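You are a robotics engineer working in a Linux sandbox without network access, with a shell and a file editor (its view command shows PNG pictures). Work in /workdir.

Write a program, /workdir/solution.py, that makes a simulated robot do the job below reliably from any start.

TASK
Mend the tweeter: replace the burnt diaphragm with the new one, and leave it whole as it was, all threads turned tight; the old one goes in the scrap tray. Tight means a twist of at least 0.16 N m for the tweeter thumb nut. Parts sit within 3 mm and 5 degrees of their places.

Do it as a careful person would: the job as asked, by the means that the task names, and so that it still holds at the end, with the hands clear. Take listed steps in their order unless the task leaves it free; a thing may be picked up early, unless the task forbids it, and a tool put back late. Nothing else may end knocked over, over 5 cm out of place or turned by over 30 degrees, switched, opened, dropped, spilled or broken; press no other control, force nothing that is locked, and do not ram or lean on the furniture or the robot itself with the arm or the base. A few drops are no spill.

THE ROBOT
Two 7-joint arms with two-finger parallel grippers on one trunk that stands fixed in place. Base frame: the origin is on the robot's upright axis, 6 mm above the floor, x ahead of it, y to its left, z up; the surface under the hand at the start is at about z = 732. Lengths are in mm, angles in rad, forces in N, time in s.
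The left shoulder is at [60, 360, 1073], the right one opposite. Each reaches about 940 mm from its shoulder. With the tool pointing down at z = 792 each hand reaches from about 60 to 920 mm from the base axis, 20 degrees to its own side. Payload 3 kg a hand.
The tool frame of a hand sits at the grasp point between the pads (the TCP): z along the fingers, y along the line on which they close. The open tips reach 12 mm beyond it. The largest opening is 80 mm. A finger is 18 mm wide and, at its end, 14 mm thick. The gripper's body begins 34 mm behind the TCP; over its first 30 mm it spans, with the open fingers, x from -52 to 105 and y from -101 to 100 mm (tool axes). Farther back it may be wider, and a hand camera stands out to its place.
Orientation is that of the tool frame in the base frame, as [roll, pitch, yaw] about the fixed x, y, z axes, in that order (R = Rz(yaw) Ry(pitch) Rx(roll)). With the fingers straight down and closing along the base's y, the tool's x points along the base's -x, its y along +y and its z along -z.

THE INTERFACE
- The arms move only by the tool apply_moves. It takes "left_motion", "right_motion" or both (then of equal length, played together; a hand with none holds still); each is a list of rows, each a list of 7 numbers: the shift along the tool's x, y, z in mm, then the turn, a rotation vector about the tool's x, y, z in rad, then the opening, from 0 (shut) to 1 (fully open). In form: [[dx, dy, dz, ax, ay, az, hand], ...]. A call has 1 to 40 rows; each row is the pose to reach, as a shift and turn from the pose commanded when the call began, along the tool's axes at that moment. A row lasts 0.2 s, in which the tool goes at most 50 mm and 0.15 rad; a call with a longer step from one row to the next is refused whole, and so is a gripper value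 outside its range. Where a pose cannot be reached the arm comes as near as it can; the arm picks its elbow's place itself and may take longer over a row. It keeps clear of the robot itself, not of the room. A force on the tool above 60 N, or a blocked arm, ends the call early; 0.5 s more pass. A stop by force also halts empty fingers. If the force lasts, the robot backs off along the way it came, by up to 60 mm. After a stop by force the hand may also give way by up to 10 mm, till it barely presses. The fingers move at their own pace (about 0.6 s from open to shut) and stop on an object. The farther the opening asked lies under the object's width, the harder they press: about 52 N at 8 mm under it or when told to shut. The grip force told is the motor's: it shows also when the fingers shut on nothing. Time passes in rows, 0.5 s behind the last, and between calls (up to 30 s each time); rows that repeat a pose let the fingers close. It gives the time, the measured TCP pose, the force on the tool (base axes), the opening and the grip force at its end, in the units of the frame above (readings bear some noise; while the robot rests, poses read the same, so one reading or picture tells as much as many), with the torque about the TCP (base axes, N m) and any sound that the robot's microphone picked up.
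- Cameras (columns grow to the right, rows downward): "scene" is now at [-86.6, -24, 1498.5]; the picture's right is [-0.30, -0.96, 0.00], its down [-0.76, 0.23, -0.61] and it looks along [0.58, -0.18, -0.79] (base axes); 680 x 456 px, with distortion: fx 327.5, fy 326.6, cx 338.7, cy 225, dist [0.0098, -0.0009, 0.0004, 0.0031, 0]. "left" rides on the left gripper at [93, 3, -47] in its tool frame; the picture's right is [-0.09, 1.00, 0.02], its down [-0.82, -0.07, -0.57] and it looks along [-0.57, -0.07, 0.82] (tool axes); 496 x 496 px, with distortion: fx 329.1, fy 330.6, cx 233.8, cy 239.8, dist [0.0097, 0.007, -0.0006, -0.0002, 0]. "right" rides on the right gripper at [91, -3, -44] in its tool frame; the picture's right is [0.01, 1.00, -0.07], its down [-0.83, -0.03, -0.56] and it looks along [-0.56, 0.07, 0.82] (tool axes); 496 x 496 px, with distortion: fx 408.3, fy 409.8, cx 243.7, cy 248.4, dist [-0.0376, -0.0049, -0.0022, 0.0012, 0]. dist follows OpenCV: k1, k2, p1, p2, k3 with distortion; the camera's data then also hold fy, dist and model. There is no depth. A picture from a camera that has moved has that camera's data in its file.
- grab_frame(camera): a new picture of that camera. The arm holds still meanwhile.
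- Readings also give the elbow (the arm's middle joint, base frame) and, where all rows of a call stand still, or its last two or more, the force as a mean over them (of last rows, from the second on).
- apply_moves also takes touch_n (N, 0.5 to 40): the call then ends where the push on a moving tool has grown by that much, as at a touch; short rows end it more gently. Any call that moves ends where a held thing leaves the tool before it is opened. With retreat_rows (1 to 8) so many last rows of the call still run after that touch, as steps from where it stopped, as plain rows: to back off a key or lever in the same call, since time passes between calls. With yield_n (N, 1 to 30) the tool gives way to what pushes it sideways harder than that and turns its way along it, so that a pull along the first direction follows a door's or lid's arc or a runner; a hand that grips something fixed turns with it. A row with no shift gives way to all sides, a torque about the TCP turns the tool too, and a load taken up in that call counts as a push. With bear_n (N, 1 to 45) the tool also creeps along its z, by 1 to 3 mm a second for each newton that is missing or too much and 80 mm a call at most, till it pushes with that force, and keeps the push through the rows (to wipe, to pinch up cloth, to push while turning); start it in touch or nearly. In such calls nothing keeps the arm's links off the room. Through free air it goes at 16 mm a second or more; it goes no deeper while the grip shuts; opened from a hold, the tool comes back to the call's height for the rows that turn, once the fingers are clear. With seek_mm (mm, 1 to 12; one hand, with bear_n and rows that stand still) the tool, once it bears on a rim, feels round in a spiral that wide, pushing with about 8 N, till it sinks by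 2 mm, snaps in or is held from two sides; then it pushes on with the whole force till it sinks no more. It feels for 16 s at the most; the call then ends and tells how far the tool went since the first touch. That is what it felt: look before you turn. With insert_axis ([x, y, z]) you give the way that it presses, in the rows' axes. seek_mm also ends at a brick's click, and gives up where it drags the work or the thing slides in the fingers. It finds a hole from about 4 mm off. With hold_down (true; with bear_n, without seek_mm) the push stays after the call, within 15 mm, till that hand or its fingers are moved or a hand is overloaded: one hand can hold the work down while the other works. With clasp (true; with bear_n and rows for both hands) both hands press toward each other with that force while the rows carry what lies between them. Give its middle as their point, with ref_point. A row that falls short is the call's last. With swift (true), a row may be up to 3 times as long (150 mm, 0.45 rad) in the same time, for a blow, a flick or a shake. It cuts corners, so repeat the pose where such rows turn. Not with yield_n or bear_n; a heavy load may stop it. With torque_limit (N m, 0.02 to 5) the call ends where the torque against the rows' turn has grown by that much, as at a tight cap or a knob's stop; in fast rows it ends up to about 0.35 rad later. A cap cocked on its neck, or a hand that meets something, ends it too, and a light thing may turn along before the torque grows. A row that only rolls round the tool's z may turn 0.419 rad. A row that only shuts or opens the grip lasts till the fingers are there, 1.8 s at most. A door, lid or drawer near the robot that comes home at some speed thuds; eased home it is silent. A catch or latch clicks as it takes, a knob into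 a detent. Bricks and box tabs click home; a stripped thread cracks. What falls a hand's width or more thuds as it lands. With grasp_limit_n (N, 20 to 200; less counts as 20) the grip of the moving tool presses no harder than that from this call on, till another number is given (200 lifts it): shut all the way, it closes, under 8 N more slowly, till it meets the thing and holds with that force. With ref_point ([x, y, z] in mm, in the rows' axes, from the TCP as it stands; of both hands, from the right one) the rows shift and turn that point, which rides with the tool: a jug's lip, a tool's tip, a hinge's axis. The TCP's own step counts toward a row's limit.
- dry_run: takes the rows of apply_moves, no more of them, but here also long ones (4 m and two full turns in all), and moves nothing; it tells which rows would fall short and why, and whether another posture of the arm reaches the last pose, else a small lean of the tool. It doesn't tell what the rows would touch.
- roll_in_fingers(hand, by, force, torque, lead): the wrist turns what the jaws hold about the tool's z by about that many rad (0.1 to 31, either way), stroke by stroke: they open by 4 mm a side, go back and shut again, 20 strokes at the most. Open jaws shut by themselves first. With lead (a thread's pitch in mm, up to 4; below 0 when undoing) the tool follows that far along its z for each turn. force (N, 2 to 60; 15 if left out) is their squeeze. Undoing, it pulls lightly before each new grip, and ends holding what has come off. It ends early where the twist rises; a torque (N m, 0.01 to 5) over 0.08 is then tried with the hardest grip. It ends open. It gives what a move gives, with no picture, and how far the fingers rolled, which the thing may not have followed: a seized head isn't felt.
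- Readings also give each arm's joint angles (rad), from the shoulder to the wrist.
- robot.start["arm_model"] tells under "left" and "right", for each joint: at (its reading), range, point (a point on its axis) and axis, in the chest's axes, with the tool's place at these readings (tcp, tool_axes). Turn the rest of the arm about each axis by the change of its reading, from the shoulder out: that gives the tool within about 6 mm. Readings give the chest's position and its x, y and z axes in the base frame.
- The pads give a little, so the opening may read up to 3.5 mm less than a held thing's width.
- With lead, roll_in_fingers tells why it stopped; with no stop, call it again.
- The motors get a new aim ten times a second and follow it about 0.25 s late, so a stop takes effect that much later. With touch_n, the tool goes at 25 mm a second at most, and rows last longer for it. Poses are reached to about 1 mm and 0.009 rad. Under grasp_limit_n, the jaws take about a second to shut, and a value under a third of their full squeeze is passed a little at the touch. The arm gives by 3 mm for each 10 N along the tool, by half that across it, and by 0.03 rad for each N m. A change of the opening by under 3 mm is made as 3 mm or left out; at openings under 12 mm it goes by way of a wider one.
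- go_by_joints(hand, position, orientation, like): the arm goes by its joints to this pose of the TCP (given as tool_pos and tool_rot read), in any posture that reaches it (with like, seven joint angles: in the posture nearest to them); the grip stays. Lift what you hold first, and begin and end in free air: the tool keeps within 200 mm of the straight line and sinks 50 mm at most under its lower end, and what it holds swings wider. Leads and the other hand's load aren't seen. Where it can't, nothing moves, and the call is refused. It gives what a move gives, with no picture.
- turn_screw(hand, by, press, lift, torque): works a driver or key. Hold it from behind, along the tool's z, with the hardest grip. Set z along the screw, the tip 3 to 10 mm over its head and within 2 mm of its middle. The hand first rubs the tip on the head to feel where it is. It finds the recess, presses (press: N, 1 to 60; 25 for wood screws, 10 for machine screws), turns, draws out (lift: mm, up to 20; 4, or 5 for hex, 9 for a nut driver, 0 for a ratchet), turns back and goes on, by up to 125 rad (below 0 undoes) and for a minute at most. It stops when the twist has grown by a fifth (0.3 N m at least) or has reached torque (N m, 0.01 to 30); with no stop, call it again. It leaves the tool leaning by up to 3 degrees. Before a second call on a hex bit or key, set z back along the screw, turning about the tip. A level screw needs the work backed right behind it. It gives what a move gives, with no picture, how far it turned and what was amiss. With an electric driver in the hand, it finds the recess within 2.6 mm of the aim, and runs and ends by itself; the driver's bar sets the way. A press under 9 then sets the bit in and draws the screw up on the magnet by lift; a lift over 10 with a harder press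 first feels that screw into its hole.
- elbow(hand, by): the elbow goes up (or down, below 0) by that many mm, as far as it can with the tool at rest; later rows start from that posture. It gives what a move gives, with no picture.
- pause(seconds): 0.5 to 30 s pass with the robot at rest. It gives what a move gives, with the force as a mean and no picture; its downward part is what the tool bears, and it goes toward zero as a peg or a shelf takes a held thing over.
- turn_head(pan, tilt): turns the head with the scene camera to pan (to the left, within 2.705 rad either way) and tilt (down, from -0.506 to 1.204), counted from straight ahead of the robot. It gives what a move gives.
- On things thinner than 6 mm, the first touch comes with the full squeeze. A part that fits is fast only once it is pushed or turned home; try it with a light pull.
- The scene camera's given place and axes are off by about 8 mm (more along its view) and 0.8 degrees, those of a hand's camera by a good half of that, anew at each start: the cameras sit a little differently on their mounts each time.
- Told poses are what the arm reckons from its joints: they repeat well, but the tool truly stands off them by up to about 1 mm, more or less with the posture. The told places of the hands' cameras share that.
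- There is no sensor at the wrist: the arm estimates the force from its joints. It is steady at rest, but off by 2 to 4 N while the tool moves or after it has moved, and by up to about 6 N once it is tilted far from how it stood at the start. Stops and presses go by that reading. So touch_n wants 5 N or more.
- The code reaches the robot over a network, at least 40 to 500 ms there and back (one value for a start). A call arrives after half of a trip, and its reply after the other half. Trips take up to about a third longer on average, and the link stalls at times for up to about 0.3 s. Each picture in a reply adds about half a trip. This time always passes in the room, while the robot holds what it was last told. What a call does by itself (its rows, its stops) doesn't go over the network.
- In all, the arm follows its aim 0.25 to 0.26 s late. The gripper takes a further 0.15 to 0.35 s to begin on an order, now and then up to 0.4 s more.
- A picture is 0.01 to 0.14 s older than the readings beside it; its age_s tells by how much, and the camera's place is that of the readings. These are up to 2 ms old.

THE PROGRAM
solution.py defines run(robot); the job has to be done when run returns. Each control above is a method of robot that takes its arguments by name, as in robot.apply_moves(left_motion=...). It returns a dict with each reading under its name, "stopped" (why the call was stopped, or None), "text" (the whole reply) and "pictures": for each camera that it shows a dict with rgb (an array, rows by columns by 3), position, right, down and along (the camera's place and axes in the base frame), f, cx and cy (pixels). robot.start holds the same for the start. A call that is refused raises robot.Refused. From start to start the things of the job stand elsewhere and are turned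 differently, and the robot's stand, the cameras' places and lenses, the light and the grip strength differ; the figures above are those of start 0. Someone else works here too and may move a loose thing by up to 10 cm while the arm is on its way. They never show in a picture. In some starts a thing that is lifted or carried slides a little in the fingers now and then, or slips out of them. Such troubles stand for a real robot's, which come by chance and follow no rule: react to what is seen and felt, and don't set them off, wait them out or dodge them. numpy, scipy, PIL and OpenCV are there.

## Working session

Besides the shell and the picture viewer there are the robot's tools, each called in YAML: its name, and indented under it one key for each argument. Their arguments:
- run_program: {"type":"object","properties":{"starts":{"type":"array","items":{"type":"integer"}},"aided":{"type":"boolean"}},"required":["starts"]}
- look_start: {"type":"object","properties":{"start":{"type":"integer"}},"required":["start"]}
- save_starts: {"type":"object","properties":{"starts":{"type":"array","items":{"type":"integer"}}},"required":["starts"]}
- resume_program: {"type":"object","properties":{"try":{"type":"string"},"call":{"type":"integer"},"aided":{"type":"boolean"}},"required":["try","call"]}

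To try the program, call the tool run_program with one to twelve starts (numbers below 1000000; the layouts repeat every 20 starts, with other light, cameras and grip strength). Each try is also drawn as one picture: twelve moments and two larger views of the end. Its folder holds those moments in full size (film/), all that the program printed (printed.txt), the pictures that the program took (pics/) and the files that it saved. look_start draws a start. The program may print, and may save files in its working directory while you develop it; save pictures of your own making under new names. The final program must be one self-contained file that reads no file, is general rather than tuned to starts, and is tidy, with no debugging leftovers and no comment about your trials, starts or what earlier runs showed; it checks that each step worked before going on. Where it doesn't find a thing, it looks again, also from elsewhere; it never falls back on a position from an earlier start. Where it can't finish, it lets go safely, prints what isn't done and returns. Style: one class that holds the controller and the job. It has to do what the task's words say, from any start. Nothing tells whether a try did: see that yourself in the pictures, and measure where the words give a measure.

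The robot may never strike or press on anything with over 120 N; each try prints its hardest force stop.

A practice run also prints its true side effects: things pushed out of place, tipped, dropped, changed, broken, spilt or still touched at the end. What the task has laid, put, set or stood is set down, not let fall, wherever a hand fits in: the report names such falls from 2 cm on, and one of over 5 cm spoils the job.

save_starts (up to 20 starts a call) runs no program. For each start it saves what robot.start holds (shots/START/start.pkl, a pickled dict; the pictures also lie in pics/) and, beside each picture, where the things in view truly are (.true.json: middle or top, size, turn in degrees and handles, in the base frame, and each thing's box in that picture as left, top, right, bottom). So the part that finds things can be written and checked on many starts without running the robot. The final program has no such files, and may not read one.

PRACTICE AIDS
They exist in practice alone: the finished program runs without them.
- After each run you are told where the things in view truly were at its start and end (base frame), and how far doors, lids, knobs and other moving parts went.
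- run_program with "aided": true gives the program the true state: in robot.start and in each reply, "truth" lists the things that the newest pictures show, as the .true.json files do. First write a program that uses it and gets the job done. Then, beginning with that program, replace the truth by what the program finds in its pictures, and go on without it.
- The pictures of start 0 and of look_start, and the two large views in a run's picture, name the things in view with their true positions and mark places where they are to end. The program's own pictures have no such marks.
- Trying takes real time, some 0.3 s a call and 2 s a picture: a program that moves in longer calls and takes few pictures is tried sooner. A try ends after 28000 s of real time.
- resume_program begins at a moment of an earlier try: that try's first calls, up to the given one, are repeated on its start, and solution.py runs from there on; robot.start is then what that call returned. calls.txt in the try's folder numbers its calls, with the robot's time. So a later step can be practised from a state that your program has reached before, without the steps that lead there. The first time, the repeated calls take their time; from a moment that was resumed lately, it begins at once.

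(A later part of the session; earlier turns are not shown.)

```bash
cd /workdir && cat src/d_map.py && sed -n 1,330p src/e_job.py
```

```text
# ---------------------------------------------------------------------------- the bench from above
CELL = 4.0
CELLS = np.stack(np.meshgrid(np.arange(200, 1000, CELL), np.arange(-680, 320, CELL), indexing="ij"), axis=-1)


def from_above(view, image, z):
    """An image of the view as a map over CELLS, taking all that it shows to lie at height z."""
    return sample(image, project(view, np.dstack([CELLS, np.full(CELLS.shape[:2], z)])))


def ring_mean(chart, inner, outer):
    """For each cell the mean over the cells from inner to outer mm away."""
    steps = np.arange(-int(outer / CELL), int(outer / CELL) + 1) * CELL
    away = np.hypot(*np.meshgrid(steps, steps))
    ring = (away >= inner) & (away <= outer)
    return cv2.filter2D(np.float32(chart), -1, np.float32(ring / ring.sum()), borderType=cv2.BORDER_CONSTANT)


def away_from(place):
    return norm(CELLS - place[:2], axis=-1)


def best_cell(merit):
    return CELLS.reshape(-1, 2)[merit.argmax()]


def largest_patch(cells):
    patches, _ = ndimage.label(ndimage.binary_opening(cells, iterations=2))
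    return patches == 1 + np.bincount(patches.ravel(), minlength=2)[1:].argmax()


def bare_mat(views, bench):
    """The cells in which any of the views shows the work mat: the largest patch of the commonest green."""
    shown = np.array([from_above(view, view.clear, bench) > 0.99 for view in views])
    logs = np.array([cv2.GaussianBlur(from_above(view, view.logs, bench), (0, 0), 0.8) for view in views])
    hues = logs[..., ::2] - logs[..., 1:2]
    green = np.clip(np.minimum(-hues[..., 0], 0.1 - hues[..., 1]), 0, 0.3) * np.exp(logs[..., 1]) * shown
    middle = away_from(best_cell(ring_mean(green.max(axis=0), 0, 200))) < 200
    alike = norm(hues - np.median(hues[shown & middle], axis=0), axis=-1) < 0.08
    bright = logs[..., 1] > np.median(logs[shown & middle][:, 1]) - 0.8
    return largest_patch((alike & bright & shown).any(axis=0))


def blobs(view, paint, z, radius, mat):
    """Patches of a colour that are about so large and stand alone, as (merit, place); mat round them counts."""
    chart = from_above(view, paint * view.clear, z)
    merit = ring_mean(chart, 0, radius) - ring_mean(chart, radius + 15, radius + 35)
    merit *= 0.2 + ring_mean(mat, radius + 20, radius + 50)
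    found = []
    while merit.max() > 0.05 and len(found) < 3:
        found.append((merit.max(), best_cell(merit)))
        merit *= away_from(found[-1][1]) > 2 * radius
    return found


def tray_in(view, bench):
    """The pose of the square yellow tray if the view shows all of it, else None."""
    yellow = view.paints["tray"] * view.clear
    cells = largest_patch(ndimage.binary_fill_holes(from_above(view, yellow, bench + 3) > 0.5)
                          & ndimage.binary_fill_holes(from_above(view, yellow, bench + TRAY_RIM) > 0.5))
    if not cells.any():
        return None
    middle, sides, degrees = cv2.minAreaRect(np.float32(CELLS[cells]))
    square = 80 < min(sides) and max(sides) < min(min(sides) + 12, 140)
    return pose(*middle, bench, np.radians(degrees)) if square else None


# ---------------------------------------------------------------------------- the controller and the job
# The "hand" frame is the tool frame turned upright: z up when the fingers point down, y along the
# line on which they close, x away from the camera.
DOWN = np.diag([-1.0, 1.0, -1.0, 1.0])
SHOULDER = np.array([60.0, -360.0])
TRAVEL = 125.0      # height of the grasp point over the plate for carrying and looking
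STROKE = 1.6        # how far the fingers can turn a nut and stay clear of the cover's neck
UNDO, DO_UP = 1, -1
TIGHT = 0.24        # N m; the job's 0.16 and a margin for the reading's error
TOUCH = 8           # N


class Setback(Exception):
    """A step did not go as it should and has to be taken up again."""


class TweeterRepair:
    """Moves the right hand, keeps track of where the parts are, and does the job step by step."""

    def __init__(self, robot):
        self.robot = robot
        self.opening = 80.0
        self.lens = np.zeros(7)                 # errors of the hand camera
        self.scale, self.bench = 1.1, 735.0     # first guesses, till they are measured
        self.mat = None
        self.magnet = self.home = None          # pose of the magnet's plate: now, and as it was found
        self.fitted = {}                        # parts on the magnet, with their poses on it
        self.loose = {}                         # other things, with their poses on the bench
        self.held = None                        # the part in the fingers
        self.note(robot.start)

    # ------------------------------------------------------------------------ moving
    def note(self, reply):
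        self.hand = pose(*reply["right_tool_pos"], *reply["right_tool_rot"][::-1]) @ DOWN
        self.gap = reply["right_finger_gap"]
        self.twist = reply["right_moment"][2]

    def play(self, poses, openings=None, **options):
        """One call through poses that count from the hand's present one.  Tells whether a touch or twist ended it."""
        openings = openings or [self.opening] * len(poses)
        tools = [DOWN @ at @ DOWN for at in poses]
        rows = [[*at[:3, 3], *Rotation.from_matrix(at[:3, :3]).as_rotvec(), min(opening / 80, 1)]
                for at, opening in zip(tools, openings)]
        reply = self.robot.apply_moves(right_motion=np.array(rows).tolist(), **options)
        self.opening = openings[-1]
        self.note(reply)
        if self.held and self.gap < self.held.gap - 6:
            name, self.held = self.held.name, None
            raise Setback(f"the {name} slipped from the fingers")
        if reply["stopped"] and not {"touch_n", "torque_limit", "seek_mm"} & set(options):
            raise Setback(f"the arm was stopped: {reply['stopped']}")
        return bool(reply["stopped"])

    @staticmethod
    def easy_yaw(at, yaw=None, period=2 * np.pi):
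        """The yaw in the middle of the wrist's range at a place, or the nearest to it that is whole periods from yaw."""
        x, y = at[:2, 3] - SHOULDER
        middle = np.arctan2(y, x) + 0.6
        return middle if yaw is None else middle + wrapped(yaw - middle, period)

    def move(self, goal, step=30.0, **options):
        """Take the hand to a pose in a straight line.  Tells whether a touch stopped it."""
        ends = []
        for at in (self.hand, goal):
            roll, pitch, yaw = Rotation.from_matrix(at[:3, :3]).as_euler("xyz")
            ends.append(np.array([*at[:3, 3], self.easy_yaw(at, yaw), pitch, roll]))
        way = ends[1] - ends[0]
        count = int(max(norm(way[:3]) / step, np.abs(way[3:]).sum() / 0.14)) + 1
        path = [pose(*numbers) for numbers in np.linspace(*ends, count + 1)]
        return any(self.play([inv(path[first]) @ at for at in path[first + 1:first + 21]], **options)
                   for first in range(0, count, 20))

    def grip(self, opening, **options):
        self.play([pose()] * 2, [opening] * 2, **options)

    def aloft(self, at):
        """The upright pose at the height for carrying, over this one."""
        return pose(*at[:2, 3], self.bench + PLATE * self.scale + TRAVEL, heading(at))

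    def rise(self):
        climb = self.aloft(self.hand)[2, 3] - self.hand[2, 3]
        if climb > 10:
            self.move(pose(z=climb) @ self.hand, 20)

    def travel(self, over):
        self.rise()
        self.move(self.aloft(over))

    def feel_down(self, goal, beyond=6.0):
        """Lower the hand slowly till something is touched; gives how far over the goal it then is."""
        self.move(pose(z=-beyond) @ goal, 1.2, touch_n=TOUCH)
        return self.hand[2, 3] - goal[2, 3]

    def let_go(self):
        self.held = None
        if self.opening == 0:
            self.grip(self.gap + 9)

    # ------------------------------------------------------------------------ room on the bench
    def heights(self, without=None):
        """A map of how high things stand over the bench.  Beside and behind the mat a slope is assumed."""
        behind_front = np.maximum.accumulate(self.mat | ~self.mat.any(axis=0), axis=0)
        heights = 1.7 * CELL * ndimage.distance_transform_edt(~self.mat) * behind_front
        for name, at in placed(self.fitted, self.magnet) + list(self.loose.items()):
            if name == "tray":
                heights[np.abs((CELLS - at[:2, 3]) @ at[:2, :2]).max(axis=-1) < TRAY_HALF] = TRAY_RIM
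            elif name != without:
                for corners in drum_bodies(name, at, self.scale):
                    middle = corners.mean(axis=0)
                    covered = away_from(middle) < norm((corners - middle)[:, :2], axis=1).max()
                    heights = np.maximum(heights, covered * (corners[:, 2].max() - self.bench))
        return heights

    def roomiest(self, grasps, opening, name):
        """Of these hand poses (the likelier first) the one that keeps best clear of other things."""
        boxes = [((-52, 45), (-101, 101), 34), ((45, 110), (-25, 25), 28), ((-9, 9), (-opening / 2 - 16, opening / 2 + 16), -12)]
        underside = [(x, y, z) for xs, ys, z in boxes for x in np.linspace(*xs, 9) for y in np.linspace(*ys, 17)]
        heights = self.heights(name)
        merits = -0.01 * np.arange(len(grasps))
        for margin in (1, 5, 9):
            grown = ndimage.maximum_filter(heights, margin)
            for index, grasp in enumerate(grasps):
                points = carried(grasp, underside)
                below = ndimage.map_coordinates(grown, ((points[:, :2] - CELLS[0, 0]) / CELL).T, order=0, mode="nearest")
                merits[index] += (points[:, 2] - self.bench - below)[below > 8].min(initial=8) / margin
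        return grasps[merits.argmax()]

    def free_place(self, name):
        """A place on the bare mat with room for this part and for the hand, not far from the tweeter."""
        room = CELL * ndimage.distance_transform_edt(self.mat & (self.heights(name) == 0))
        way = away_from(self.magnet[:3, 3])
        handy = -0.15 * np.abs(way - 190) - 0.5 * np.maximum(np.abs(away_from(SHOULDER) - 540) - 190, 0)
        handy -= 0.5 * np.maximum(SHOULDER[1] + 90 - CELLS[..., 1], 0)
        for_cover = best_cell(np.minimum(room, 100) + handy)
        if name == "cover":
            return for_cover
        if "cover" in self.fitted:
            room = np.minimum(room, away_from(for_cover) - 55)
        return best_cell(np.minimum(room, 70) + handy)

    # ------------------------------------------------------------------------ seeing
    def snap(self):
        """A view of the hand camera as it is told, without the fingers."""
        view = make_view(self.robot.grab_frame(camera="right")["pictures"]["right"])
        view.clear = masked(corrected(view, self.lens), finger_bodies(self.hand, self.gap)).clear
        return view

    def look(self):
        """A calibrated view past the fingers and past what they hold, which is measured on the way."""
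        view = corrected(self.snap(), self.lens)
        if not self.held:
            return view
        self.see_held(view)
        return masked(view, drum_bodies(self.held.name, self.hand @ self.held.pose, 1.03 * self.scale))

    def sweep(self, turn=0.0):
        """Take the hand across the mat, high up; yields at each place from which to look."""
        x, y = np.percentile(CELLS[self.mat][:, 0], 30), CELLS[self.mat][:, 1].mean()
        self.rise()
        for aside in (-130, 0, 150):
            self.move(pose(x, max(y + aside, SHOULDER[1] + 60), self.bench + 340, turn, 0.25), 40)
            yield

    def seat(self, name, rise=0.0):
        """Where a part belongs on the magnet."""
        return pose(NUTS[name] * self.scale, 0, EAR * self.scale + rise) if name in NUTS else pose(z=rise)

    def rise_of(self, name):
        return self.fitted[name][2, 3] - self.seat(name)[2, 3]

    def see_whole(self, view, guess, swing):
        """The whole tweeter's pose and scale as they seem in an uncalibrated view, or None."""
        def parts(scale, rises=(0, 0)):
            nuts = {nut: pose(x * scale, 0, EAR * scale + rise) for (nut, x), rise in zip(NUTS.items(), rises)}
            return {"magnet": pose(), "cover": pose(), **nuts}

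        def build(numbers):
            return placed(parts(scale + numbers[4], numbers[5:]), at @ pose(*numbers[:4])), scale + numbers[4]

        trials = [(*search(view, dict.fromkeys(("magnet", "cover"), pose()), guess, scale, 27), scale)
                  for scale in np.arange(0.88, 1.35, 0.04)]
        at, _, scale = max(trials, key=lambda trial: trial[1])
        at, _ = search(view, parts(scale), at, scale, 1.5, swing)
        numbers, shares = fit(view, build, [3, 3, 0, 0.1, 0.05, 1, 1])
        return (at @ pose(*numbers[:4]), scale + numbers[4]) if shares.mean() > 0.55 else None

    def calibrate(self, place):
        """Look at the tweeter from several sides: gives its pose and scale, the bench and the camera's errors."""
        at, views, seen = pose(*place, self.bench + PLATE * self.scale), [], []
        for yaw, *stand in ((0, -70, 0, 230, 0, 0), (-0.3, -58, 0, 120, 0, -0.4), (0, 25, 45, 135, 0, 0),
                            (0.4, 13, -30, 135, 0, 0.25), (2.6, 0, 30, 125, 0, 0), (1.3, -45, -20, 100, 0, 0)):
            self.move(pose(*at[:3, 3], yaw) @ pose(*stand))
            views.append(self.snap())
            seen.append(self.see_whole(views[-1], at, 0.2 if seen else np.pi / 2))
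            if not seen[-1]:
                return False
            at = seen[-1][0]
        marks = np.vstack([spokes(4) * 50, [[0, 0, 42]]])
        prior = np.array([*at[:3, 3], heading(at), seen[0][1], *np.zeros(7)])
        spread = np.array([20, 20, 20, 0.2, 0.2, 4, 4, 4, 0.008, 0.008, 0.008, 0.01])

        def misses(values):
            points = carried(pose(*values[:4]), marks * values[4])
            pixels = np.array([project(corrected(view, values[5:]), points) for view in views])
            return np.concatenate([(pixels - goals).ravel(), (values - prior) / spread])

        numbers = prior
        for _ in range(2):
            better = [corrected(view, numbers[5:]) for view in views]
            if numbers is not prior:
                seen = [self.see_whole(view, pose(*numbers[:4]), 0) for view in better]
            if not all(seen):
                return False
            goals = [project(view, carried(at, marks * scale)) for view, (at, scale) in zip(better, seen)]
            numbers = least_squares(misses, numbers, x_scale=spread).x
        if misses(numbers).std() > 1.5:
            return False
        self.magnet = self.home = pose(*numbers[:4])
        self.scale, self.lens, self.bench = numbers[4], numbers[5:], numbers[2] - PLATE * numbers[4]
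        self.fitted = {name: self.seat(name) for name in ("magnet", "old diaphragm", "cover", *NUTS)}
        return True

    def see_tweeter(self, view, guess=None, nut=None):
        """Measure the magnet and the parts on it.  From the place at a nut, that nut's height is searched for.

        Gives the magnet's pose, the parts' poses on it and the shares of their edges that show, or None.
        """
        guess, parts = self.magnet if guess is None else guess, dict(self.fitted)
        at, _ = search(view, parts, guess, self.scale, 30)
        at, _ = search(view, parts, at, self.scale, 1.5, min(0.3 + apart(at, self.magnet) / 10, np.pi))
        if nut:
            rises = np.arange(-1, 18, 0.4)
            merits = likeness(view, [(nut, at @ self.seat(nut))], self.scale, rises[:, None] * [0, 0, 1])
            parts[nut] = self.seat(nut, rises[merits.argmax()])
        slack = {"magnet": [0, 0, 0], "cover": [0.3, 0.3, 0], "diaphragm": [1, 1, 0], "nut": [0.1, 0.1, 1]}

        def shifted(numbers):
            return {name: parts[name] @ pose(*shift) for name, shift in zip(parts, numbers[6:].reshape(-1, 3))}

        numbers, shares = fit(view, lambda n: (placed(shifted(n), at @ pose(*n[:6])), self.scale), np.concatenate(
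            [[2, 2, 1, 0.03, 0.005, 0.005] if nut else [2, 2, 0, 0.03, 0, 0], *(slack[kind_of(name)] for name in parts)]))
        shares = dict(zip(parts, shares))
        if shares["magnet"] + shares.get("cover", shares["magnet"]) < 1.1:
            return None
        at = at @ pose(*numbers[:6])
        return SimpleNamespace(pose=pose(*at[:2, 3], guess[2, 3], heading(at)), parts=shifted(numbers), shares=shares)

    def see_loose(self, view, name, guess):
        """The pose of a loose thing near the guess, or None."""
        if name == "tray":
            return tray_in(view, self.bench)
        at, _ = search(view, {name: pose()}, guess, self.scale, 27, np.pi / 2 if name == "cover" else 0)
        numbers, shares = fit(view, lambda n: ([(name, at @ pose(*n))], self.scale), [2, 2, 0, 0.05 * (name == "cover")])
        at = at @ pose(*numbers)
        return at if shares[0] > 0.6 and painted_share(view, [(name, at)], 0, self.scale)[0] > 0.45 else None

    def see_held(self, view):
        """Follow the held part where it has slid or swung between the pads."""
        held, pads = self.held, self.hand @ pose(roll=np.pi / 2)
        parts = {held.name: pose(roll=-np.pi / 2) @ held.pose}
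        for reach, swing in ((12, 0.5), (4.5, 0.12)):
            pads, _ = search(view, parts, pads, held.scale, reach, swing)
        numbers, shares = fit(view, lambda n: (placed(parts, pads @ pose(*n)), held.scale),
                              [2, 2, 0.3, 0.05, 0.03 * (held.name == "cover"), 0])
        now = inv(self.hand) @ pads @ pose(*numbers) @ parts[held.name]
        change = inv(held.pose) @ now
        if shares[0] > 0.55 and (norm(change[:3, 3]) > 0.8 or tilt(change) > 0.03 or abs(heading(change)) > 0.015):
            held.pose = now

    def likely_places(self, views, name):
        """Where the views show the colour of a thing, as (view, place), the likeliest first."""
        if name == "tray":
            z, radius = self.bench + TRAY_RIM / 2, TRAY_HALF - 8
        else:
            z, radius = {"tweeter": (55, 32), "magnet": (25, 50), "cover": (15, 32), "diaphragm": (8, 25), "nut": (16, 11)}[kind_of(name)]
            z, radius = self.bench + z * self.scale, radius * self.scale
        found = []
        for view in views:
            paint = ramp(norm(view.grain, axis=-1), 0.05, 0.3) if name == "magnet" else view.paints[kind_of(name).replace("tweeter", "cover")]
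            found += [(merit, view, place) for merit, place in blobs(view, paint, z, radius, self.mat)]
        return [(view, place) for _, view, place in sorted(found, key=lambda entry: -entry[0])]

    def spot(self, name, view, guess):
        """Note where a loose thing or the magnet is, if the view shows it near the guess."""
        if name == "magnet":
            seen = self.see_tweeter(view, guess)
            if seen:
                if apart(seen.pose, self.magnet) > 12:      # not the hand's doing, so that is its place now
                    self.home = seen.pose
                self.magnet, self.seen = seen.pose, seen
                self.fitted.update({nut: self.seat(nut, seen.parts[nut][2, 3] - EAR * self.scale)
                                    for nut in NUTS if seen.shares.get(nut, 0) > 0.5})
            return bool(seen)
        at = self.see_loose(view, name, guess)
        twins = [there for other, there in self.loose.items() if other != name and kind_of(other) == kind_of(name)]
        if at is None or any(apart(at, there) < 12 for there in twins):
            return False
        self.loose[name] = at
        return True

    def spot_anywhere(self, name, views):
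        level = pose(z=self.magnet[2, 3], yaw=heading(self.magnet)) if name == "magnet" else pose(z=self.bench)
        return any(self.spot(name, view, pose(*place) @ level) for view, place in self.likely_places(views, name))

    def hunt(self, name):
        """Search the whole mat for a thing, then once more with the hand turned."""
        for turn in (0.0, 0.7):
            if self.spot_anywhere(name, [self.look() for _ in self.sweep(turn)]):
                return
        raise Setback(f"the {name} is nowhere to be seen")

    def hover(self, name, aim):
        """Bring the hand over the pose aim(), which follows from where a thing is, and measure that thing afresh."""
        name = "magnet" if name in self.fitted else name
        if name != "magnet" and name not in self.loose:
            self.hunt(name)
        for _ in range(4):
            self.travel(aim())
            view = self.look()
            if not self.spot(name, view, self.loose.get(name, self.magnet)):
                if not self.spot_anywhere(name, [view]):
                    self.hunt(name)
            elif apart(aim(), self.hand) < 10:
                return view
        raise Setback(f"the {name} could not be measured")

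    def check_unmoved(self, name, view):
        """A last check from close by, before the hand goes in."""
```

```bash
cd /workdir && sed -n 330,700p src/e_job.py; cat dev/z_dev.py dev/mk.sh dev/sl.sh dev/tt.py dev/lib.py
```

```text
        """A last check from close by, before the hand goes in."""
        if name in self.fitted:
            seen = self.see_tweeter(view)
            before, now = self.magnet, seen.pose if seen else None
        else:
            before, now = self.loose[name], self.see_loose(view, name, self.loose[name])
        if now is None or apart(before, now) > 3.5:
            raise Setback(f"the {name} is no longer where it was")

    # ------------------------------------------------------------------------ taking and putting
    def width(self, name):
        return 2 * SHAPES[kind_of(name)][-1].radius * self.scale

    def grasp_height(self, name):
        return SHAPES[kind_of(name)][-1].high * self.scale + GRASPS[kind_of(name)].over

    def seat_grasp(self, name, turn=0.0):
        """The hand's pose for a part on the tweeter, with the fingers clear of neck and studs."""
        at = self.magnet @ self.fitted.get(name, self.seat(name)) @ pose(z=self.grasp_height(name))
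        yaw = heading(self.magnet) + (np.pi / 2 if name == "cover" else 0)
        likely = self.easy_yaw(self.home, heading(self.home) + yaw - heading(self.magnet), np.pi)
        return pose(*at[:3, 3], likely + wrapped(yaw - likely, np.pi) + turn)

    def bench_grasp(self, name, at):
        """The hand's pose for a part that stands on the bench; the cover's ears should point along the fingers' line."""
        middle = self.easy_yaw(at)
        first = self.easy_yaw(at, heading(at) + np.pi / 2, np.pi) if name == "cover" else middle
        turns = sorted(np.arange(-12, 12) * np.pi / 12, key=lambda turn: abs(wrapped(turn, np.pi)) + 0.01 * abs(turn))
        grasps = [pose(*at[:2, 3], at[2, 3] + self.grasp_height(name), first + turn)
                  for turn in turns if abs(wrapped(first + turn - middle)) < 2.3]
        return self.roomiest(grasps, self.width(name) + 14, name)

    def close_on(self, name):
        """Shut the fingers on the part between them and measure how it sits there."""
        self.grip(0, grasp_limit_n=GRASPS[kind_of(name)].force)
        if abs(self.gap - self.width(name)) > 4:
            raise Setback(f"the fingers did not get hold of the {name}")

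    def lift(self, name, at):
        """Take up the gripped part, whose pose is at, after noting how it sits in the fingers."""
        within = inv(self.hand) @ at
        within[1, 3] = 0
        view = corrected(self.snap(), self.lens)
        shifts = np.arange(-4, 4.1, 0.4)[:, None] * [0, 0, 1]
        within = pose(*shifts[likeness(view, [(name, self.hand @ within)], self.scale, shifts).argmax()]) @ within
        numbers, _ = fit(view, lambda n: ([(name, self.hand @ pose(*n[:4]) @ within)], self.scale + n[4]),
                         [0, 1, 2, 0.03 * (name == "cover"), 0.02])
        self.held = SimpleNamespace(name=name, gap=self.gap, scale=self.scale + numbers[4],
                                    pose=pose(*numbers[:4]) @ within)
        self.loose.pop(name, None)
        if self.fitted.pop(name, None) is not None:
            self.move(pose(z=GRASPS[kind_of(name)].entry * self.scale + 3) @ self.hand, 2.5)
        self.rise()

    def take(self, name):
        """Get a part into the fingers, from the tweeter or from wherever it lies."""
        if self.held:
            return
        if name in NUTS and name in self.fitted:
            self.unscrew(name)
            return

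        def grasp():
            return self.seat_grasp(name) if name in self.fitted else self.bench_grasp(name, self.loose[name])

        self.opening = self.width(name) + 14
        self.hover(name, grasp)
        goal = grasp()
        self.travel(goal)
        self.move(pose(z=30) @ goal, 20)
        self.check_unmoved(name, self.look())
        if self.move(goal, 5, touch_n=TOUCH) and self.hand[2, 3] > goal[2, 3] + 2:
            raise Setback(f"the fingers met something on the way down to the {name}")
        self.close_on(name)
        self.lift(name, self.magnet @ self.seen.parts[name] if name in self.fitted else self.loose[name])

    def carrying_to(self, place, yaw):
        """The hand's pose, at about this yaw, that stands the held part upright at a place."""
        return pose(*place, yaw + heading(self.held.pose)) @ inv(self.held.pose)

    def set_down(self, goal):
        """Lower the held part till it stands, let go, and see that it stays there."""
        name = self.held.name
        self.move(pose(*goal[:2, 3] - self.hand[:2, 3]) @ self.hand)
        self.move(pose(z=45) @ goal, 20)
        if self.move(pose(z=5) @ goal, 5, touch_n=TOUCH) and self.hand[2, 3] > goal[2, 3] + 12:
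            raise Setback(f"something is in the way of the {name}")
        self.feel_down(goal, 8)
        at = self.hand @ self.held.pose
        self.loose[name] = pose(*at[:2, 3], (goal @ self.held.pose)[2, 3], heading(at))
        self.let_go()
        self.rise()
        if not self.spot(name, self.look(), self.loose[name]):
            raise Setback(f"the {name} did not stay where it was put")

    def take_off(self, name):
        """Take a part off the tweeter and stand it on a free place of the mat."""
        self.take(name)
        for _ in range(4):
            place = self.free_place(name)
            grasp = self.bench_grasp(name, pose(*place, self.bench, heading(self.hand @ self.held.pose)))
            self.travel(grasp)
            view = self.look()
            marked = from_above(view, np.maximum.reduce(list(view.paints.values())) * view.clear, self.bench + 10) > 0.7
            if (marked & (away_from(place) < self.width(name) + 20)).sum() < 4:
                self.set_down(self.carrying_to([*place, self.bench], heading(grasp)))
                return
            self.mat &= ~marked
        raise Setback(f"there is no free place for the {name}")

    def scrap(self, name):
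        """Lay a part in the tray, with the fingers along the tray's diagonal."""
        def over_tray():
            tray = self.loose["tray"]
            first = self.easy_yaw(tray, heading(tray) + np.pi / 4, np.pi / 2)
            return self.roomiest([self.carrying_to(tray[:3, 3] + [0, 0, TRAY_FLOOR], first + turn)
                                  for turn in (0, -np.pi / 2, np.pi / 2)], self.width(name) + 9, "tray")

        self.take(name)
        self.hover("tray", lambda: over_tray() @ pose(x=45))
        goal = over_tray()
        self.travel(goal)
        self.set_down(goal)
        if self.spot("tray", self.look(), None) and apart(self.loose["tray"], self.loose[name]) > 35:
            raise Setback(f"the {name} is not in the tray")

    def put_on(self, name):
        """Set a part on its seat, or a nut on its stud, feeling for the way in where it does not drop in."""
        if name in self.fitted and self.sits_well(name):
            return
        self.take(name)
        entry = GRASPS[kind_of(name)].entry * self.scale
        sunk = entry - 3 if name in NUTS else 1.5

        def seated():
            goal = self.carrying_to((self.magnet @ self.seat(name))[:3, 3], heading(self.seat_grasp(name, 0.7 * (name in NUTS))))
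            askew = wrapped(heading(self.magnet) - heading(goal @ self.held.pose), np.pi) if name == "cover" else 0
            return self.magnet @ pose(yaw=askew) @ inv(self.magnet) @ goal

        self.hover("magnet", seated)
        self.move(pose(z=entry + 16) @ seated(), 20)
        self.check_unmoved("magnet", self.look())
        goal = seated()
        self.move(pose(z=entry + 4) @ goal, 5)
        short = self.feel_down(goal)
        if short > sunk:
            self.play([pose()] * 3, bear_n=8, seek_mm=3.5)
            short = self.hand[2, 3] - goal[2, 3]
        if short > sunk + 1.5:
            raise Setback(f"the {name} did not go on")
        self.let_go()
        self.fitted[name] = self.seat(name, short if name in NUTS else 0)
        if name not in NUTS and not self.sits_well(name):
            raise Setback(f"the {name} does not sit as it should")

    def sits_well(self, name):
        self.hover(name, lambda: self.seat_grasp(name))
        return self.seen.shares[name] > 0.6 and apart(self.seen.parts[name], self.seat(name)) < 1.5

    # ------------------------------------------------------------------------ the nuts
    def reach_nut(self, nut, sense):
        """Bring the open fingers round a nut on its stud."""
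        if apart(self.hand, self.seat_grasp(nut)) < 5 and self.hand[2, 3] < self.seat_grasp(nut)[2, 3] + 10:
            self.move(pose(*self.hand[:2, 3], self.seat_grasp(nut)[2, 3], heading(self.hand)), 5)
            return
        self.rise()
        self.opening = self.width(nut) + 8
        self.hover(nut, lambda: self.seat_grasp(nut, -sense * STROKE / 2))
        if self.seen.shares[nut] < 0.4:
            del self.fitted[nut]
            raise Setback(f"the {nut} is not on its stud")
        goal = self.seat_grasp(nut, -sense * STROKE / 2)
        self.move(pose(z=30) @ goal, 20)
        self.check_unmoved(nut, self.look())
        if self.move(goal, 5, touch_n=TOUCH):
            if self.hand[2, 3] > goal[2, 3] + 3:
                raise Setback(f"the fingers met something on the way down to the {nut}")
            self.move(pose(z=1.5) @ self.hand)

    def watch_nut(self, nut):
        """With the nut in the fingers, measure its height on the stud; gives how far the tweeter has turned."""
        seen = self.see_tweeter(self.look(), nut=nut)
        if not seen or abs(self.gap - self.width(nut)) > 4:
            raise Setback(f"the fingers lost the {nut}")
        turned = wrapped(heading(seen.pose) - heading(self.magnet))
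        self.magnet, self.fitted[nut] = seen.pose, self.seat(nut, seen.parts[nut][2, 3] - EAR * self.scale)
        return turned

    def strokes(self, nut, sense, count, force):
        """Open, turn back, grip and turn, so many times; with a count of 0, only take a new grip."""
        start = self.seat_grasp(nut, -sense * STROKE / 2)
        back, climb = wrapped(heading(start) - heading(self.hand)), np.clip(start[2, 3] - self.hand[2, 3], -2, 2)
        poses = [pose(yaw=yaw) for yaw in np.linspace(0, back, int(abs(back) / 0.41) + 2)] + [pose(z=climb, yaw=back)]
        openings = [self.width(nut) + 7] * len(poses)
        ahead = [poses[-1] @ pose(yaw=yaw) for yaw in np.linspace(0, sense * STROKE, 5)]
        rows = max(10 * count - 5, 1)
        poses += ((ahead + ahead[::-1]) * 3)[:rows]
        openings += (([0] * 5 + openings[:1] * 5) * 3)[:rows]
        self.play(poses, openings, grasp_limit_n=force)

    def twist_firmly(self, nut, sense, press):
        """A short turn with a hard grip, pressing down by so many mm to keep the tweeter from turning along.

        Gives the twist that was felt and how far the tweeter turned.
        """
        self.strokes(nut, sense, 0, 45)
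        self.play([pose(z=-press / 2), pose(z=-press)])
        self.play([pose(yaw=sense * 0.045 * row) for row in range(1, 6)])
        loaded = self.twist
        self.play([pose(z=press)])
        turned = self.watch_nut(nut)
        self.grip(self.width(nut) + 7)
        return sense * (self.twist - loaded), sense * turned

    def unscrew(self, nut):
        """Undo a nut till a light pull shows that it is free, and lift it off its stud."""
        self.reach_nut(nut, UNDO)
        if all(self.twist_firmly(nut, UNDO, press)[1] > 0.12 for press in (4, 9)):
            raise Setback(f"the {nut} is stuck")
        for _ in range(18):
            before = self.rise_of(nut)
            self.strokes(nut, UNDO, 3, 40)
            self.watch_nut(nut)
            rise = self.rise_of(nut)
            if rise > 5 and rise - before < 0.45:
                self.play([pose(z=2), pose(z=4)])
                self.watch_nut(nut)
                if self.rise_of(nut) > rise + 2:
                    self.lift(nut, pose(*self.hand[:2, 3], (self.magnet @ self.fitted[nut])[2, 3]))
                    return
                self.play([pose(z=-2), pose(z=-4)])
                self.fitted[nut] = self.seat(nut, rise)
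        raise Setback(f"the {nut} does not come off")

    def screw_on(self, nut):
        """Put a nut on its stud, run it down and tighten it till the twist is felt."""
        if nut not in self.fitted:
            self.put_on(nut)
        self.reach_nut(nut, DO_UP)
        rises = [self.rise_of(nut)]
        while rises[-1] > 0.9:
            if len(rises) > 4 and rises[-1] > rises[-4] - 0.4:
                raise Setback(f"the {nut} does not take the thread")
            self.strokes(nut, DO_UP, min(int((rises[-1] - 0.6) / 0.3), 3), 20)
            self.watch_nut(nut)
            rises.append(self.rise_of(nut))
        for _ in range(12):
            self.strokes(nut, DO_UP, 0, 20)
            for _ in range(5):
                self.play([pose(yaw=DO_UP * STROKE / 5)])
                if DO_UP * self.watch_nut(nut) > 0.04:
                    break
            twist, turned = self.twist_firmly(nut, DO_UP, 6)
            if twist > TIGHT or turned > 0.1:
                return
        raise Setback(f"the {nut} does not get tight")

    # ------------------------------------------------------------------------ the job
    def clear_left_hand(self):
        start = self.robot.start
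        way = Rotation.from_euler("xyz", start["left_tool_rot"]).inv().apply(np.array([400, 380, 1100]) - start["left_tool_pos"])
        self.robot.apply_moves(left_motion=[[*(way * share).tolist(), 0, 0, 0, 1]
                                            for share in np.linspace(0, 1, int(norm(way) / 40) + 2)])

    def survey(self):
        """Find the mat and the things on it, and calibrate the hand camera."""
        self.mat = bare_mat([make_view(self.robot.grab_frame(camera="scene")["pictures"]["scene"])], self.bench)
        views = [self.snap() for _ in self.sweep()]
        self.mat = bare_mat(views, self.bench)
        if not any(self.calibrate(place) for _, place in self.likely_places(views, "tweeter")[:1]):
            raise Setback("the tweeter was not found")
        views = [corrected(view, self.lens) for view in views]
        self.mat = bare_mat(views, self.bench)
        for name in ("tray", "new diaphragm"):
            self.spot_anywhere(name, views)
        for name, at in [("magnet", self.magnet), *self.loose.items()]:
            self.mat |= away_from(at[:3, 3]) < (40 if name == "new diaphragm" else 75)
        self.mat = ndimage.binary_fill_holes(self.mat)

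    def finish(self):
        """Turn the tweeter back if it went round with a nut, and see that it is whole."""
        self.let_go()
        if not all(self.sits_well(name) for name in ("cover",)):
            raise Setback("the tweeter does not look whole")

    def attempt(self, step, *names):
        """Do a step; after a setback get clear and take it up again, a few times."""
        for left in range(5, -1, -1):
            try:
                return step(*names)
            except Setback as setback:
                self.on_setback(setback)
                if not left:
                    raise
                if not self.held:
                    self.let_go()

    def on_setback(self, setback):
        pass

    def run(self):
        steps = [("find the tweeter", self.survey),
                 *((f"take off the {name}", self.take_off, name) for name in (*NUTS, "cover")),
                 ("scrap the old diaphragm", self.scrap, "old diaphragm"),
                 *((f"put on the {name}", self.put_on, name) for name in ("new diaphragm", "cover")),
                 *((f"screw the {nut} tight", self.screw_on, nut) for nut in NUTS),
                 ("check the tweeter", self.finish)]
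        try:
            self.clear_left_hand()
            while steps:
                self.attempt(*steps[0][1:])
                del steps[0]
            print("The tweeter is mended.")
        except (Setback, self.robot.Refused) as trouble:
            print(f"Gave up, as {trouble}. Not done: {', '.join(step[0] for step in steps)}.")
        if not self.held:
            self.let_go()
        self.rise()


def run(robot):
    TweeterRepair(robot).run()


# ======== development harness
import pickle as _pk, time as _time, traceback as _tb, functools as _ft
np.set_printoptions(precision=2, suppress=True, linewidth=250)
_log=open('log.txt','w'); _t0=_time.time()
def L(*a): print(*a,file=_log,flush=True)
def P(m): return 'None' if m is None else '(%.1f %.1f %.1f y%.1f t%.1f)'%(*m[:3,3],np.degrees(heading(m)),np.degrees(tilt(m)))
_SH={'horn tweeter magnet':'mag','throat cover':'cov','tweeter thumb nut':'nut','new diaphragm':'new','burnt diaphragm':'old','scrap tray':'tray'}
class Spy:
    def __init__(s,r): s.r=r; s.start=r.start; s.Refused=r.Refused; s.n=0; s.truth={}; s.shown={}; s.last=r.start; s.job=None; s.tr(r.start)
    def tr(s,d):
        t=d.get('truth')
        if t is None: return
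        if isinstance(t,dict): t=t['things']
        T={}
        for x in t: T.setdefault(x['name'],[]).append(x)
        s.truth.update(T); out=[]
        for k,l in T.items():
            if k in _SH:
                txt=_SH[k]+' '.join('[%d %d %d y%d t%d]'%(*(x.get('centre') or x['top'])[:2],x['foot_top_z'][0],x['yaw'],x.get('tilt',0)) for x in l)
                if s.shown.get(k)!=txt: s.shown[k]=txt; out.append(txt)
        if out: L('        TRUE',*out)
    def apply_moves(s,**kw):
        s.n+=1; d=s.r.apply_moves(**kw); s.last=d
        ex=[l for l in d['text'].split('\n') if not l.startswith(('time_s','left_','right_','chest','head pan','right joints','left joints'))]
        h=pose(*d['right_tool_pos'],*d['right_tool_rot'][::-1])@DOWN
        L('    #%d t%.0f'%(s.n,d['time_s']),len(kw.get('right_motion',[])),{k:v for k,v in kw.items() if 'motion' not in k} or '',P(h),'F',d['right_contact_force'],'Mz',d['right_moment'][2],'g',d['right_finger_gap'],d['right_gripper_force'],'ey%d j%.1f'%(d['right_elbow'][1],d['right_joint angles'][6]),(d['stopped'] or '')[:130].replace('(right hand): the force on the tool changed by as much as was asked; the commanded pose now lies on the row','TOUCH'),ex or '')
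        s.tr(d); return d
    def grab_frame(s,camera):
        s.n+=1; d=s.r.grab_frame(camera=camera); s.tr(d); L('    #%d pic'%s.n,camera)
        st={k:v for k,v in vars(s.job).items() if k!='robot'}
        _pk.dump({'pic':d['pictures'][camera],'truth':s.truth,'state':st,'read':{k:v for k,v in s.last.items() if k!='pictures'}},open('x_%03d.pkl'%s.n,'wb'))
        return d
    def __getattr__(s,k):
        def f(**kw): s.n+=1; L('    #%d'%s.n,k,kw); return getattr(s.r,k)(**kw)
        return f
def _show(r):
    if isinstance(r,np.ndarray): return P(r) if r.shape==(4,4) else str(r)
    if isinstance(r,SimpleNamespace): return 'view' if hasattr(r,'logs') else _show(vars(r))
    if isinstance(r,dict): return '{'+' '.join(f'{k[:6]}:{_show(v)}' for k,v in r.items() if not(k=='magnet' and isinstance(v,np.ndarray)))+'}'
    if isinstance(r,(tuple,list)): return '['+' '.join(map(_show,r))+']'
    if isinstance(r,(float,np.floating)): return '%.3f'%r
    return 'fn' if callable(r) else str(r)
def _wrap(name,before=False,after=None):
    f=getattr(TweeterRepair,name,None)
    if f is None: return
    def g(self,*a,**k):
        if before: L('==',name,_show(a),'real %.0f'%(_time.time()-_t0))
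        r=f(self,*a,**k)
        if not before: L('  >',name,_show([x for x in a if isinstance(x,(str,int,float))]),'->',_show(r),after(self,*a) if after else '')
        return r
    setattr(TweeterRepair,name,g)
for _n in 'survey take_off scrap put_on screw_on finish take unscrew hunt set_down stand_up turn_back'.split(): _wrap(_n,True)
for _n in 'see_whole see_loose feel_down twist_firmly free_place sits_well'.split(): _wrap(_n)
_st=TweeterRepair.see_tweeter
def _see(self,*a,**k):
    r=_st(self,*a,**k)
    L('  > tw',*([P(r.pose)]+['%s(%.1f %.1f %.1f)%.2f'%(n[:3],*r.parts[n][:3,3]-self.seat(n)[:3,3],r.shares[n]) if n!='magnet' else '%.2f'%r.shares[n] for n in r.parts if r.shares[n]>0] if r else ['NONE'])); return r
TweeterRepair.see_tweeter=_see
_wrap('calibrate',after=lambda s,*a:(P(s.magnet),'%.4f %.1f'%(s.scale,s.bench),str(s.lens*[1,1,1,1e3,1e3,1e3,100])))
_wrap('watch_nut',after=lambda s,n:'RISE %.2f'%s.rise_of(n))
_wrap('see_held',after=lambda s,*a:_show(s.held)); _wrap('lift',after=lambda s,*a:_show(s.held))
_si=Setback.__init__
def _sinit(self,*a): L('!! SETBACK',*a); Exception.__init__(self,*a)
Setback.__init__=_sinit
def run(robot):
    spy=Spy(robot); job=spy.job=TweeterRepair(spy)
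    try: job.run()
    except Exception: L(_tb.format_exc()); print(_tb.format_exc()[-600:])
    L('END real %.0f cpu %.0f'%(_time.time()-_t0,_time.process_time()))
#!/bin/sh
cd /workdir; cat src/[a-e]_*.py > solution.py; [ "$1" = final ] || cat dev/z_dev.py $1 >> solution.py; python -m py_compile solution.py; wc -l solution.py
#!/bin/sh
sed "s/ (right hand)//; s/; the commanded pose.*//; s/\['stops so far: [0-9]*'\]//; s/'s line, as.*//; s/grasp_limit_n/gl/; s/  */ /g; s/ t0\.[0-9])/)/g; s/, / /g; s/ ey-[0-9]* j[-0-9.]*//" | cut -c1-${1:-170}
import sys,re
# compact tightening table: python tt.py log first last
f,a,b=sys.argv[1],int(sys.argv[2]),int(sys.argv[3]); rows=[]; mag=nut=None
for l in open(f):
    m=re.match(r'\s+#(\d+) t(\d+) (\d+) (\{.*?\})? ?\((\S+) (\S+) (\S+) y(\S+) t\S+ F \[(.*?)\] Mz (\S+) g (\S+) (\S+)',l)
    if m: rows.append([m,mag,nut,'S' if 'stopped' in l else ''])
    if 'TRUE' in l:
        m=re.search(r'mag\[(\S+) (\S+) \S+ y(\S+)',l)
        if m: mag=list(map(int,m.groups()))
        m=re.search(r'nut((\[[^]]*\] ?)+)',l)
        if m: nut=[list(map(int,x)) for x in re.findall(r'\[(\S+) (\S+) \S+ y(\S+)',m.group(1))]
        if rows: rows[-1][1:3]=mag,nut
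for m,mag,nut,s in rows:
    g=m.groups()
    if a<=int(g[0])<=b:
        n=min(nut,key=lambda n:abs(n[0]-float(g[4]))+abs(n[1]-float(g[5])))
        print(g[0],'r'+g[2],'y%.0f'%float(g[7]),'F',*['%.0f'%float(x) for x in g[8].split(',')],'M',g[9],'g',g[10],'%.0f'%float(g[11]),'| mag',mag[2],'nut',(mag[2]-n[2]+180)%360-180,'off %.0f %.0f'%(n[0]-float(g[4]),n[1]-float(g[5])),s)
import pickle,glob,sys,os,time
from PIL import Image
for f in sorted(glob.glob('/workdir/src/[a-e]_*.py')): exec(open(f).read())
np.set_printoptions(precision=2, suppress=True, linewidth=200)
DOWN=np.diag([-1.,1,-1,1])
def load(f,err=np.zeros(7)):
    d=pickle.load(open(f,'rb')); v=corrected(make_view(d['pic']),err); v.rgb=np.ascontiguousarray(d['pic']['rgb']); v.truth=d.get('truth'); r=d['read']
    [x.setdefault('centre',x.get('top')) for l in (v.truth or {}).values() for x in l]
    v.hand=pose(*r['right_tool_pos'],*r['right_tool_rot'][::-1])@DOWN; v.gap=r['right_finger_gap']; v.d=d
    if v.rgb.shape[1]<600: v=masked(v,finger_bodies(v.hand,v.gap))
    return v
def draw(v,scene,scale,S=600,full=False):
    U=[project(v,carried(at,outline(v,scene,i,scale)[0]*scale)) for i,(n,at) in enumerate(scene)]
    A=np.vstack(U); c=(A.min(0)+A.max(0))/2; h=(A.max(0)-A.min(0)).max()/2+10; box=(c[0]-h,c[1]-h,2*h)
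    if full: box=(0,0,496)
    k=S/box[2]; M=np.array([[k,0,-box[0]*k],[0,k,-box[1]*k]])
    im=cv2.warpAffine(v.rgb,M,(S,S),flags=cv2.INTER_CUBIC); im=(255*(im/255.)**0.65).astype(np.uint8)
    cl=cv2.warpAffine(v.clear,M,(S,S)); im[(cl>.3)&(cl<.7)]=(0,255,255)
    for q in A: cv2.circle(im,(int((q[0]-box[0])*k*16),int((q[1]-box[1])*k*16)),12,(255,0,255),-1,cv2.LINE_AA,4)
    return im
def sheet(ims,cols,f='/workdir/pics/a.png'):
    ims=list(ims)
    while len(ims)%cols: ims.append(ims[0]*0)
    Image.fromarray(np.vstack([np.hstack(ims[i:i+cols]) for i in range(0,len(ims),cols)])).save(f)
```

```bash
cd /workdir && ls runs | tail -12; grep -n "screw_on\|SETBACK" runs/011_start68/log.txt | head -20; python dev/tt.py runs/011_start68/log.txt 215 290
```

```text
009_start59
010_start19
010_start35
010_start4
011_start60
011_start61
011_start62
011_start63
011_start64
011_start65
011_start66
011_start68
380:== screw_on [first nut] real 518
836:!! SETBACK the first nut does not get tight
837:== screw_on [first nut] real 1139
1204:!! SETBACK the first nut does not get tight
1205:== screw_on [first nut] real 1567
1580:!! SETBACK the first nut does not get tight
1581:== screw_on [first nut] real 1998
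1956:!! SETBACK the first nut does not get tight
1957:== screw_on [first nut] real 2419
2324:!! SETBACK the first nut does not get tight
2325:== screw_on [first nut] real 2905
2417:== screw_on [second nut] real 3039
216 r7 y154 F -1 -0 0 M 0.03 g 21.5 19 | mag -72 nut 62 off -1 0 
217 r1 y136 F -2 -2 -0 M 0.07 g 21.5 20 | mag -72 nut 80 off -1 1 
219 r1 y118 F -2 -5 2 M 0.02 g 21.5 19 | mag -72 nut 97 off -0 1 
221 r1 y99 F -2 -5 2 M 0.11 g 21.5 19 | mag -72 nut 116 off -0 1 
223 r1 y81 F -2 -3 1 M 0.13 g 21.5 19 | mag -72 nut 134 off 0 1 
225 r1 y63 F -5 -4 2 M 0.21 g 21.5 19 | mag -72 nut 152 off 0 1 
227 r7 y154 F -1 -0 -0 M 0.05 g 21.2 41 | mag -72 nut 152 off -0 0 
228 r2 y154 F -6 -3 11 M 0.04 g 21.2 42 | mag -72 nut 152 off -0 0 
229 r5 y142 F -6 -4 11 M 0.16 g 21.2 40 | mag -72 nut 164 off -0 0 
230 r1 y141 F -2 -1 -0 M 0.18 g 21.2 41 | mag -72 nut 164 off -0 0 
232 r2 y141 F -1 -1 -0 M 0.17 g 29.3 0 | mag -72 nut 164 off -1 0 
233 r4 y154 F -1 0 -0 M -0.03 g 22.0 20 | mag -72 nut 164 off -1 0 
234 r1 y136 F -2 0 -1 M 0.1 g 22.0 20 | mag -72 nut -178 off -1 1 
236 r1 y117 F -3 -2 0 M 0.2 g 21.5 17 | mag -72 nut -175 off -0 1 
238 r1 y99 F -3 -1 1 M 0.16 g 22.0 20 | mag -72 nut -168 off -0 0 
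240 r1 y81 F -1 -2 1 M 0.19 g 21.5 17 | mag -72 nut -168 off -0 0 
242 r1 y62 F -1 -1 0 M 0.1 g 22.0 19 | mag -72 nut -168 off -0 0 
244 r7 y154 F -2 -2 1 M 0.14 g 21.5 40 | mag -72 nut -168 off -0 0 
245 r2 y154 F -4 -2 9 M 0.12 g 21.5 41 | mag -72 nut -168 off -0 0 
246 r5 y141 F -3 -5 9 M 0.3 g 21.2 39 | mag -72 nut -168 off -1 1 
247 r1 y141 F 0 -2 -1 M 0.15 g 21.2 38 | mag -72 nut -168 off -1 1 
249 r2 y141 F -2 -0 -1 M 0.14 g 29.3 0 | mag -72 nut -168 off 0 0 
250 r4 y154 F -2 -1 0 M 0.04 g 22.0 20 | mag -72 nut -168 off -0 0 
251 r1 y136 F -2 -0 0 M 0.29 g 21.8 19 | mag -72 nut -168 off -0 0 
253 r1 y117 F 0 1 1 M 0.12 g 21.8 19 | mag -72 nut -168 off 0 0 
255 r1 y99 F -4 -1 1 M 0.32 g 22.0 20 | mag -72 nut -168 off -0 1 
257 r1 y80 F -2 0 1 M 0.12 g 21.5 17 | mag -72 nut -168 off -0 1 
259 r1 y62 F -4 -1 0 M 0.09 g 22.0 20 | mag -72 nut -168 off -0 0 
261 r7 y154 F -2 -0 1 M 0.05 g 21.5 40 | mag -72 nut -168 off -0 0 
262 r2 y154 F -6 -3 12 M 0.13 g 21.5 40 | mag -72 nut -168 off -0 0 
263 r5 y141 F -3 -3 10 M 0.33 g 21.2 39 | mag -72 nut -168 off -1 1 
264 r1 y141 F 1 -1 1 M 0.21 g 21.2 38 | mag -72 nut -168 off -1 1 
266 r2 y141 F -1 0 1 M 0.1 g 29.3 0 | mag -72 nut -168 off -0 0 
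267 r4 y154 F -2 -1 1 M 0.09 g 22.0 20 | mag -72 nut -168 off -1 1 
268 r1 y135 F -3 -3 1 M 0.25 g 21.8 19 | mag -72 nut -168 off -1 1 
270 r1 y117 F -3 -3 1 M 0.03 g 21.8 19 | mag -72 nut -168 off -0 1 
272 r1 y99 F 0 2 1 M 0.08 g 22.0 20 | mag -72 nut -168 off -0 0 
274 r1 y80 F -2 -0 -0 M 0.2 g 21.5 18 | mag -72 nut -168 off -0 1 
276 r1 y62 F -0 0 0 M 0.1 g 22.0 20 | mag -72 nut -168 off -0 0 
278 r7 y154 F -1 -0 1 M 0.06 g 21.5 40 | mag -72 nut -168 off -1 1 
279 r2 y154 F -4 -2 12 M 0.01 g 21.5 40 | mag -72 nut -168 off -1 1 
280 r5 y141 F -3 -5 10 M 0.24 g 21.2 39 | mag -72 nut -168 off -1 1 
281 r1 y141 F 2 -0 0 M 0.22 g 21.2 39 | mag -72 nut -168 off -1 1 
283 r2 y141 F -1 -0 -0 M 0.05 g 29.3 0 | mag -72 nut -168 off -0 0 
284 r4 y154 F -0 1 0 M 0.14 g 22.0 20 | mag -72 nut -168 off -1 1 
285 r1 y135 F -1 -2 0 M 0.26 g 21.8 18 | mag -72 nut -167 off -1 1 
287 r1 y117 F -2 1 1 M 0.1 g 22.0 19 | mag -72 nut -167 off -0 0 
289 r1 y99 F -4 -1 1 M 0.16 g 22.0 20 | mag -72 nut -167 off -0 1 
```

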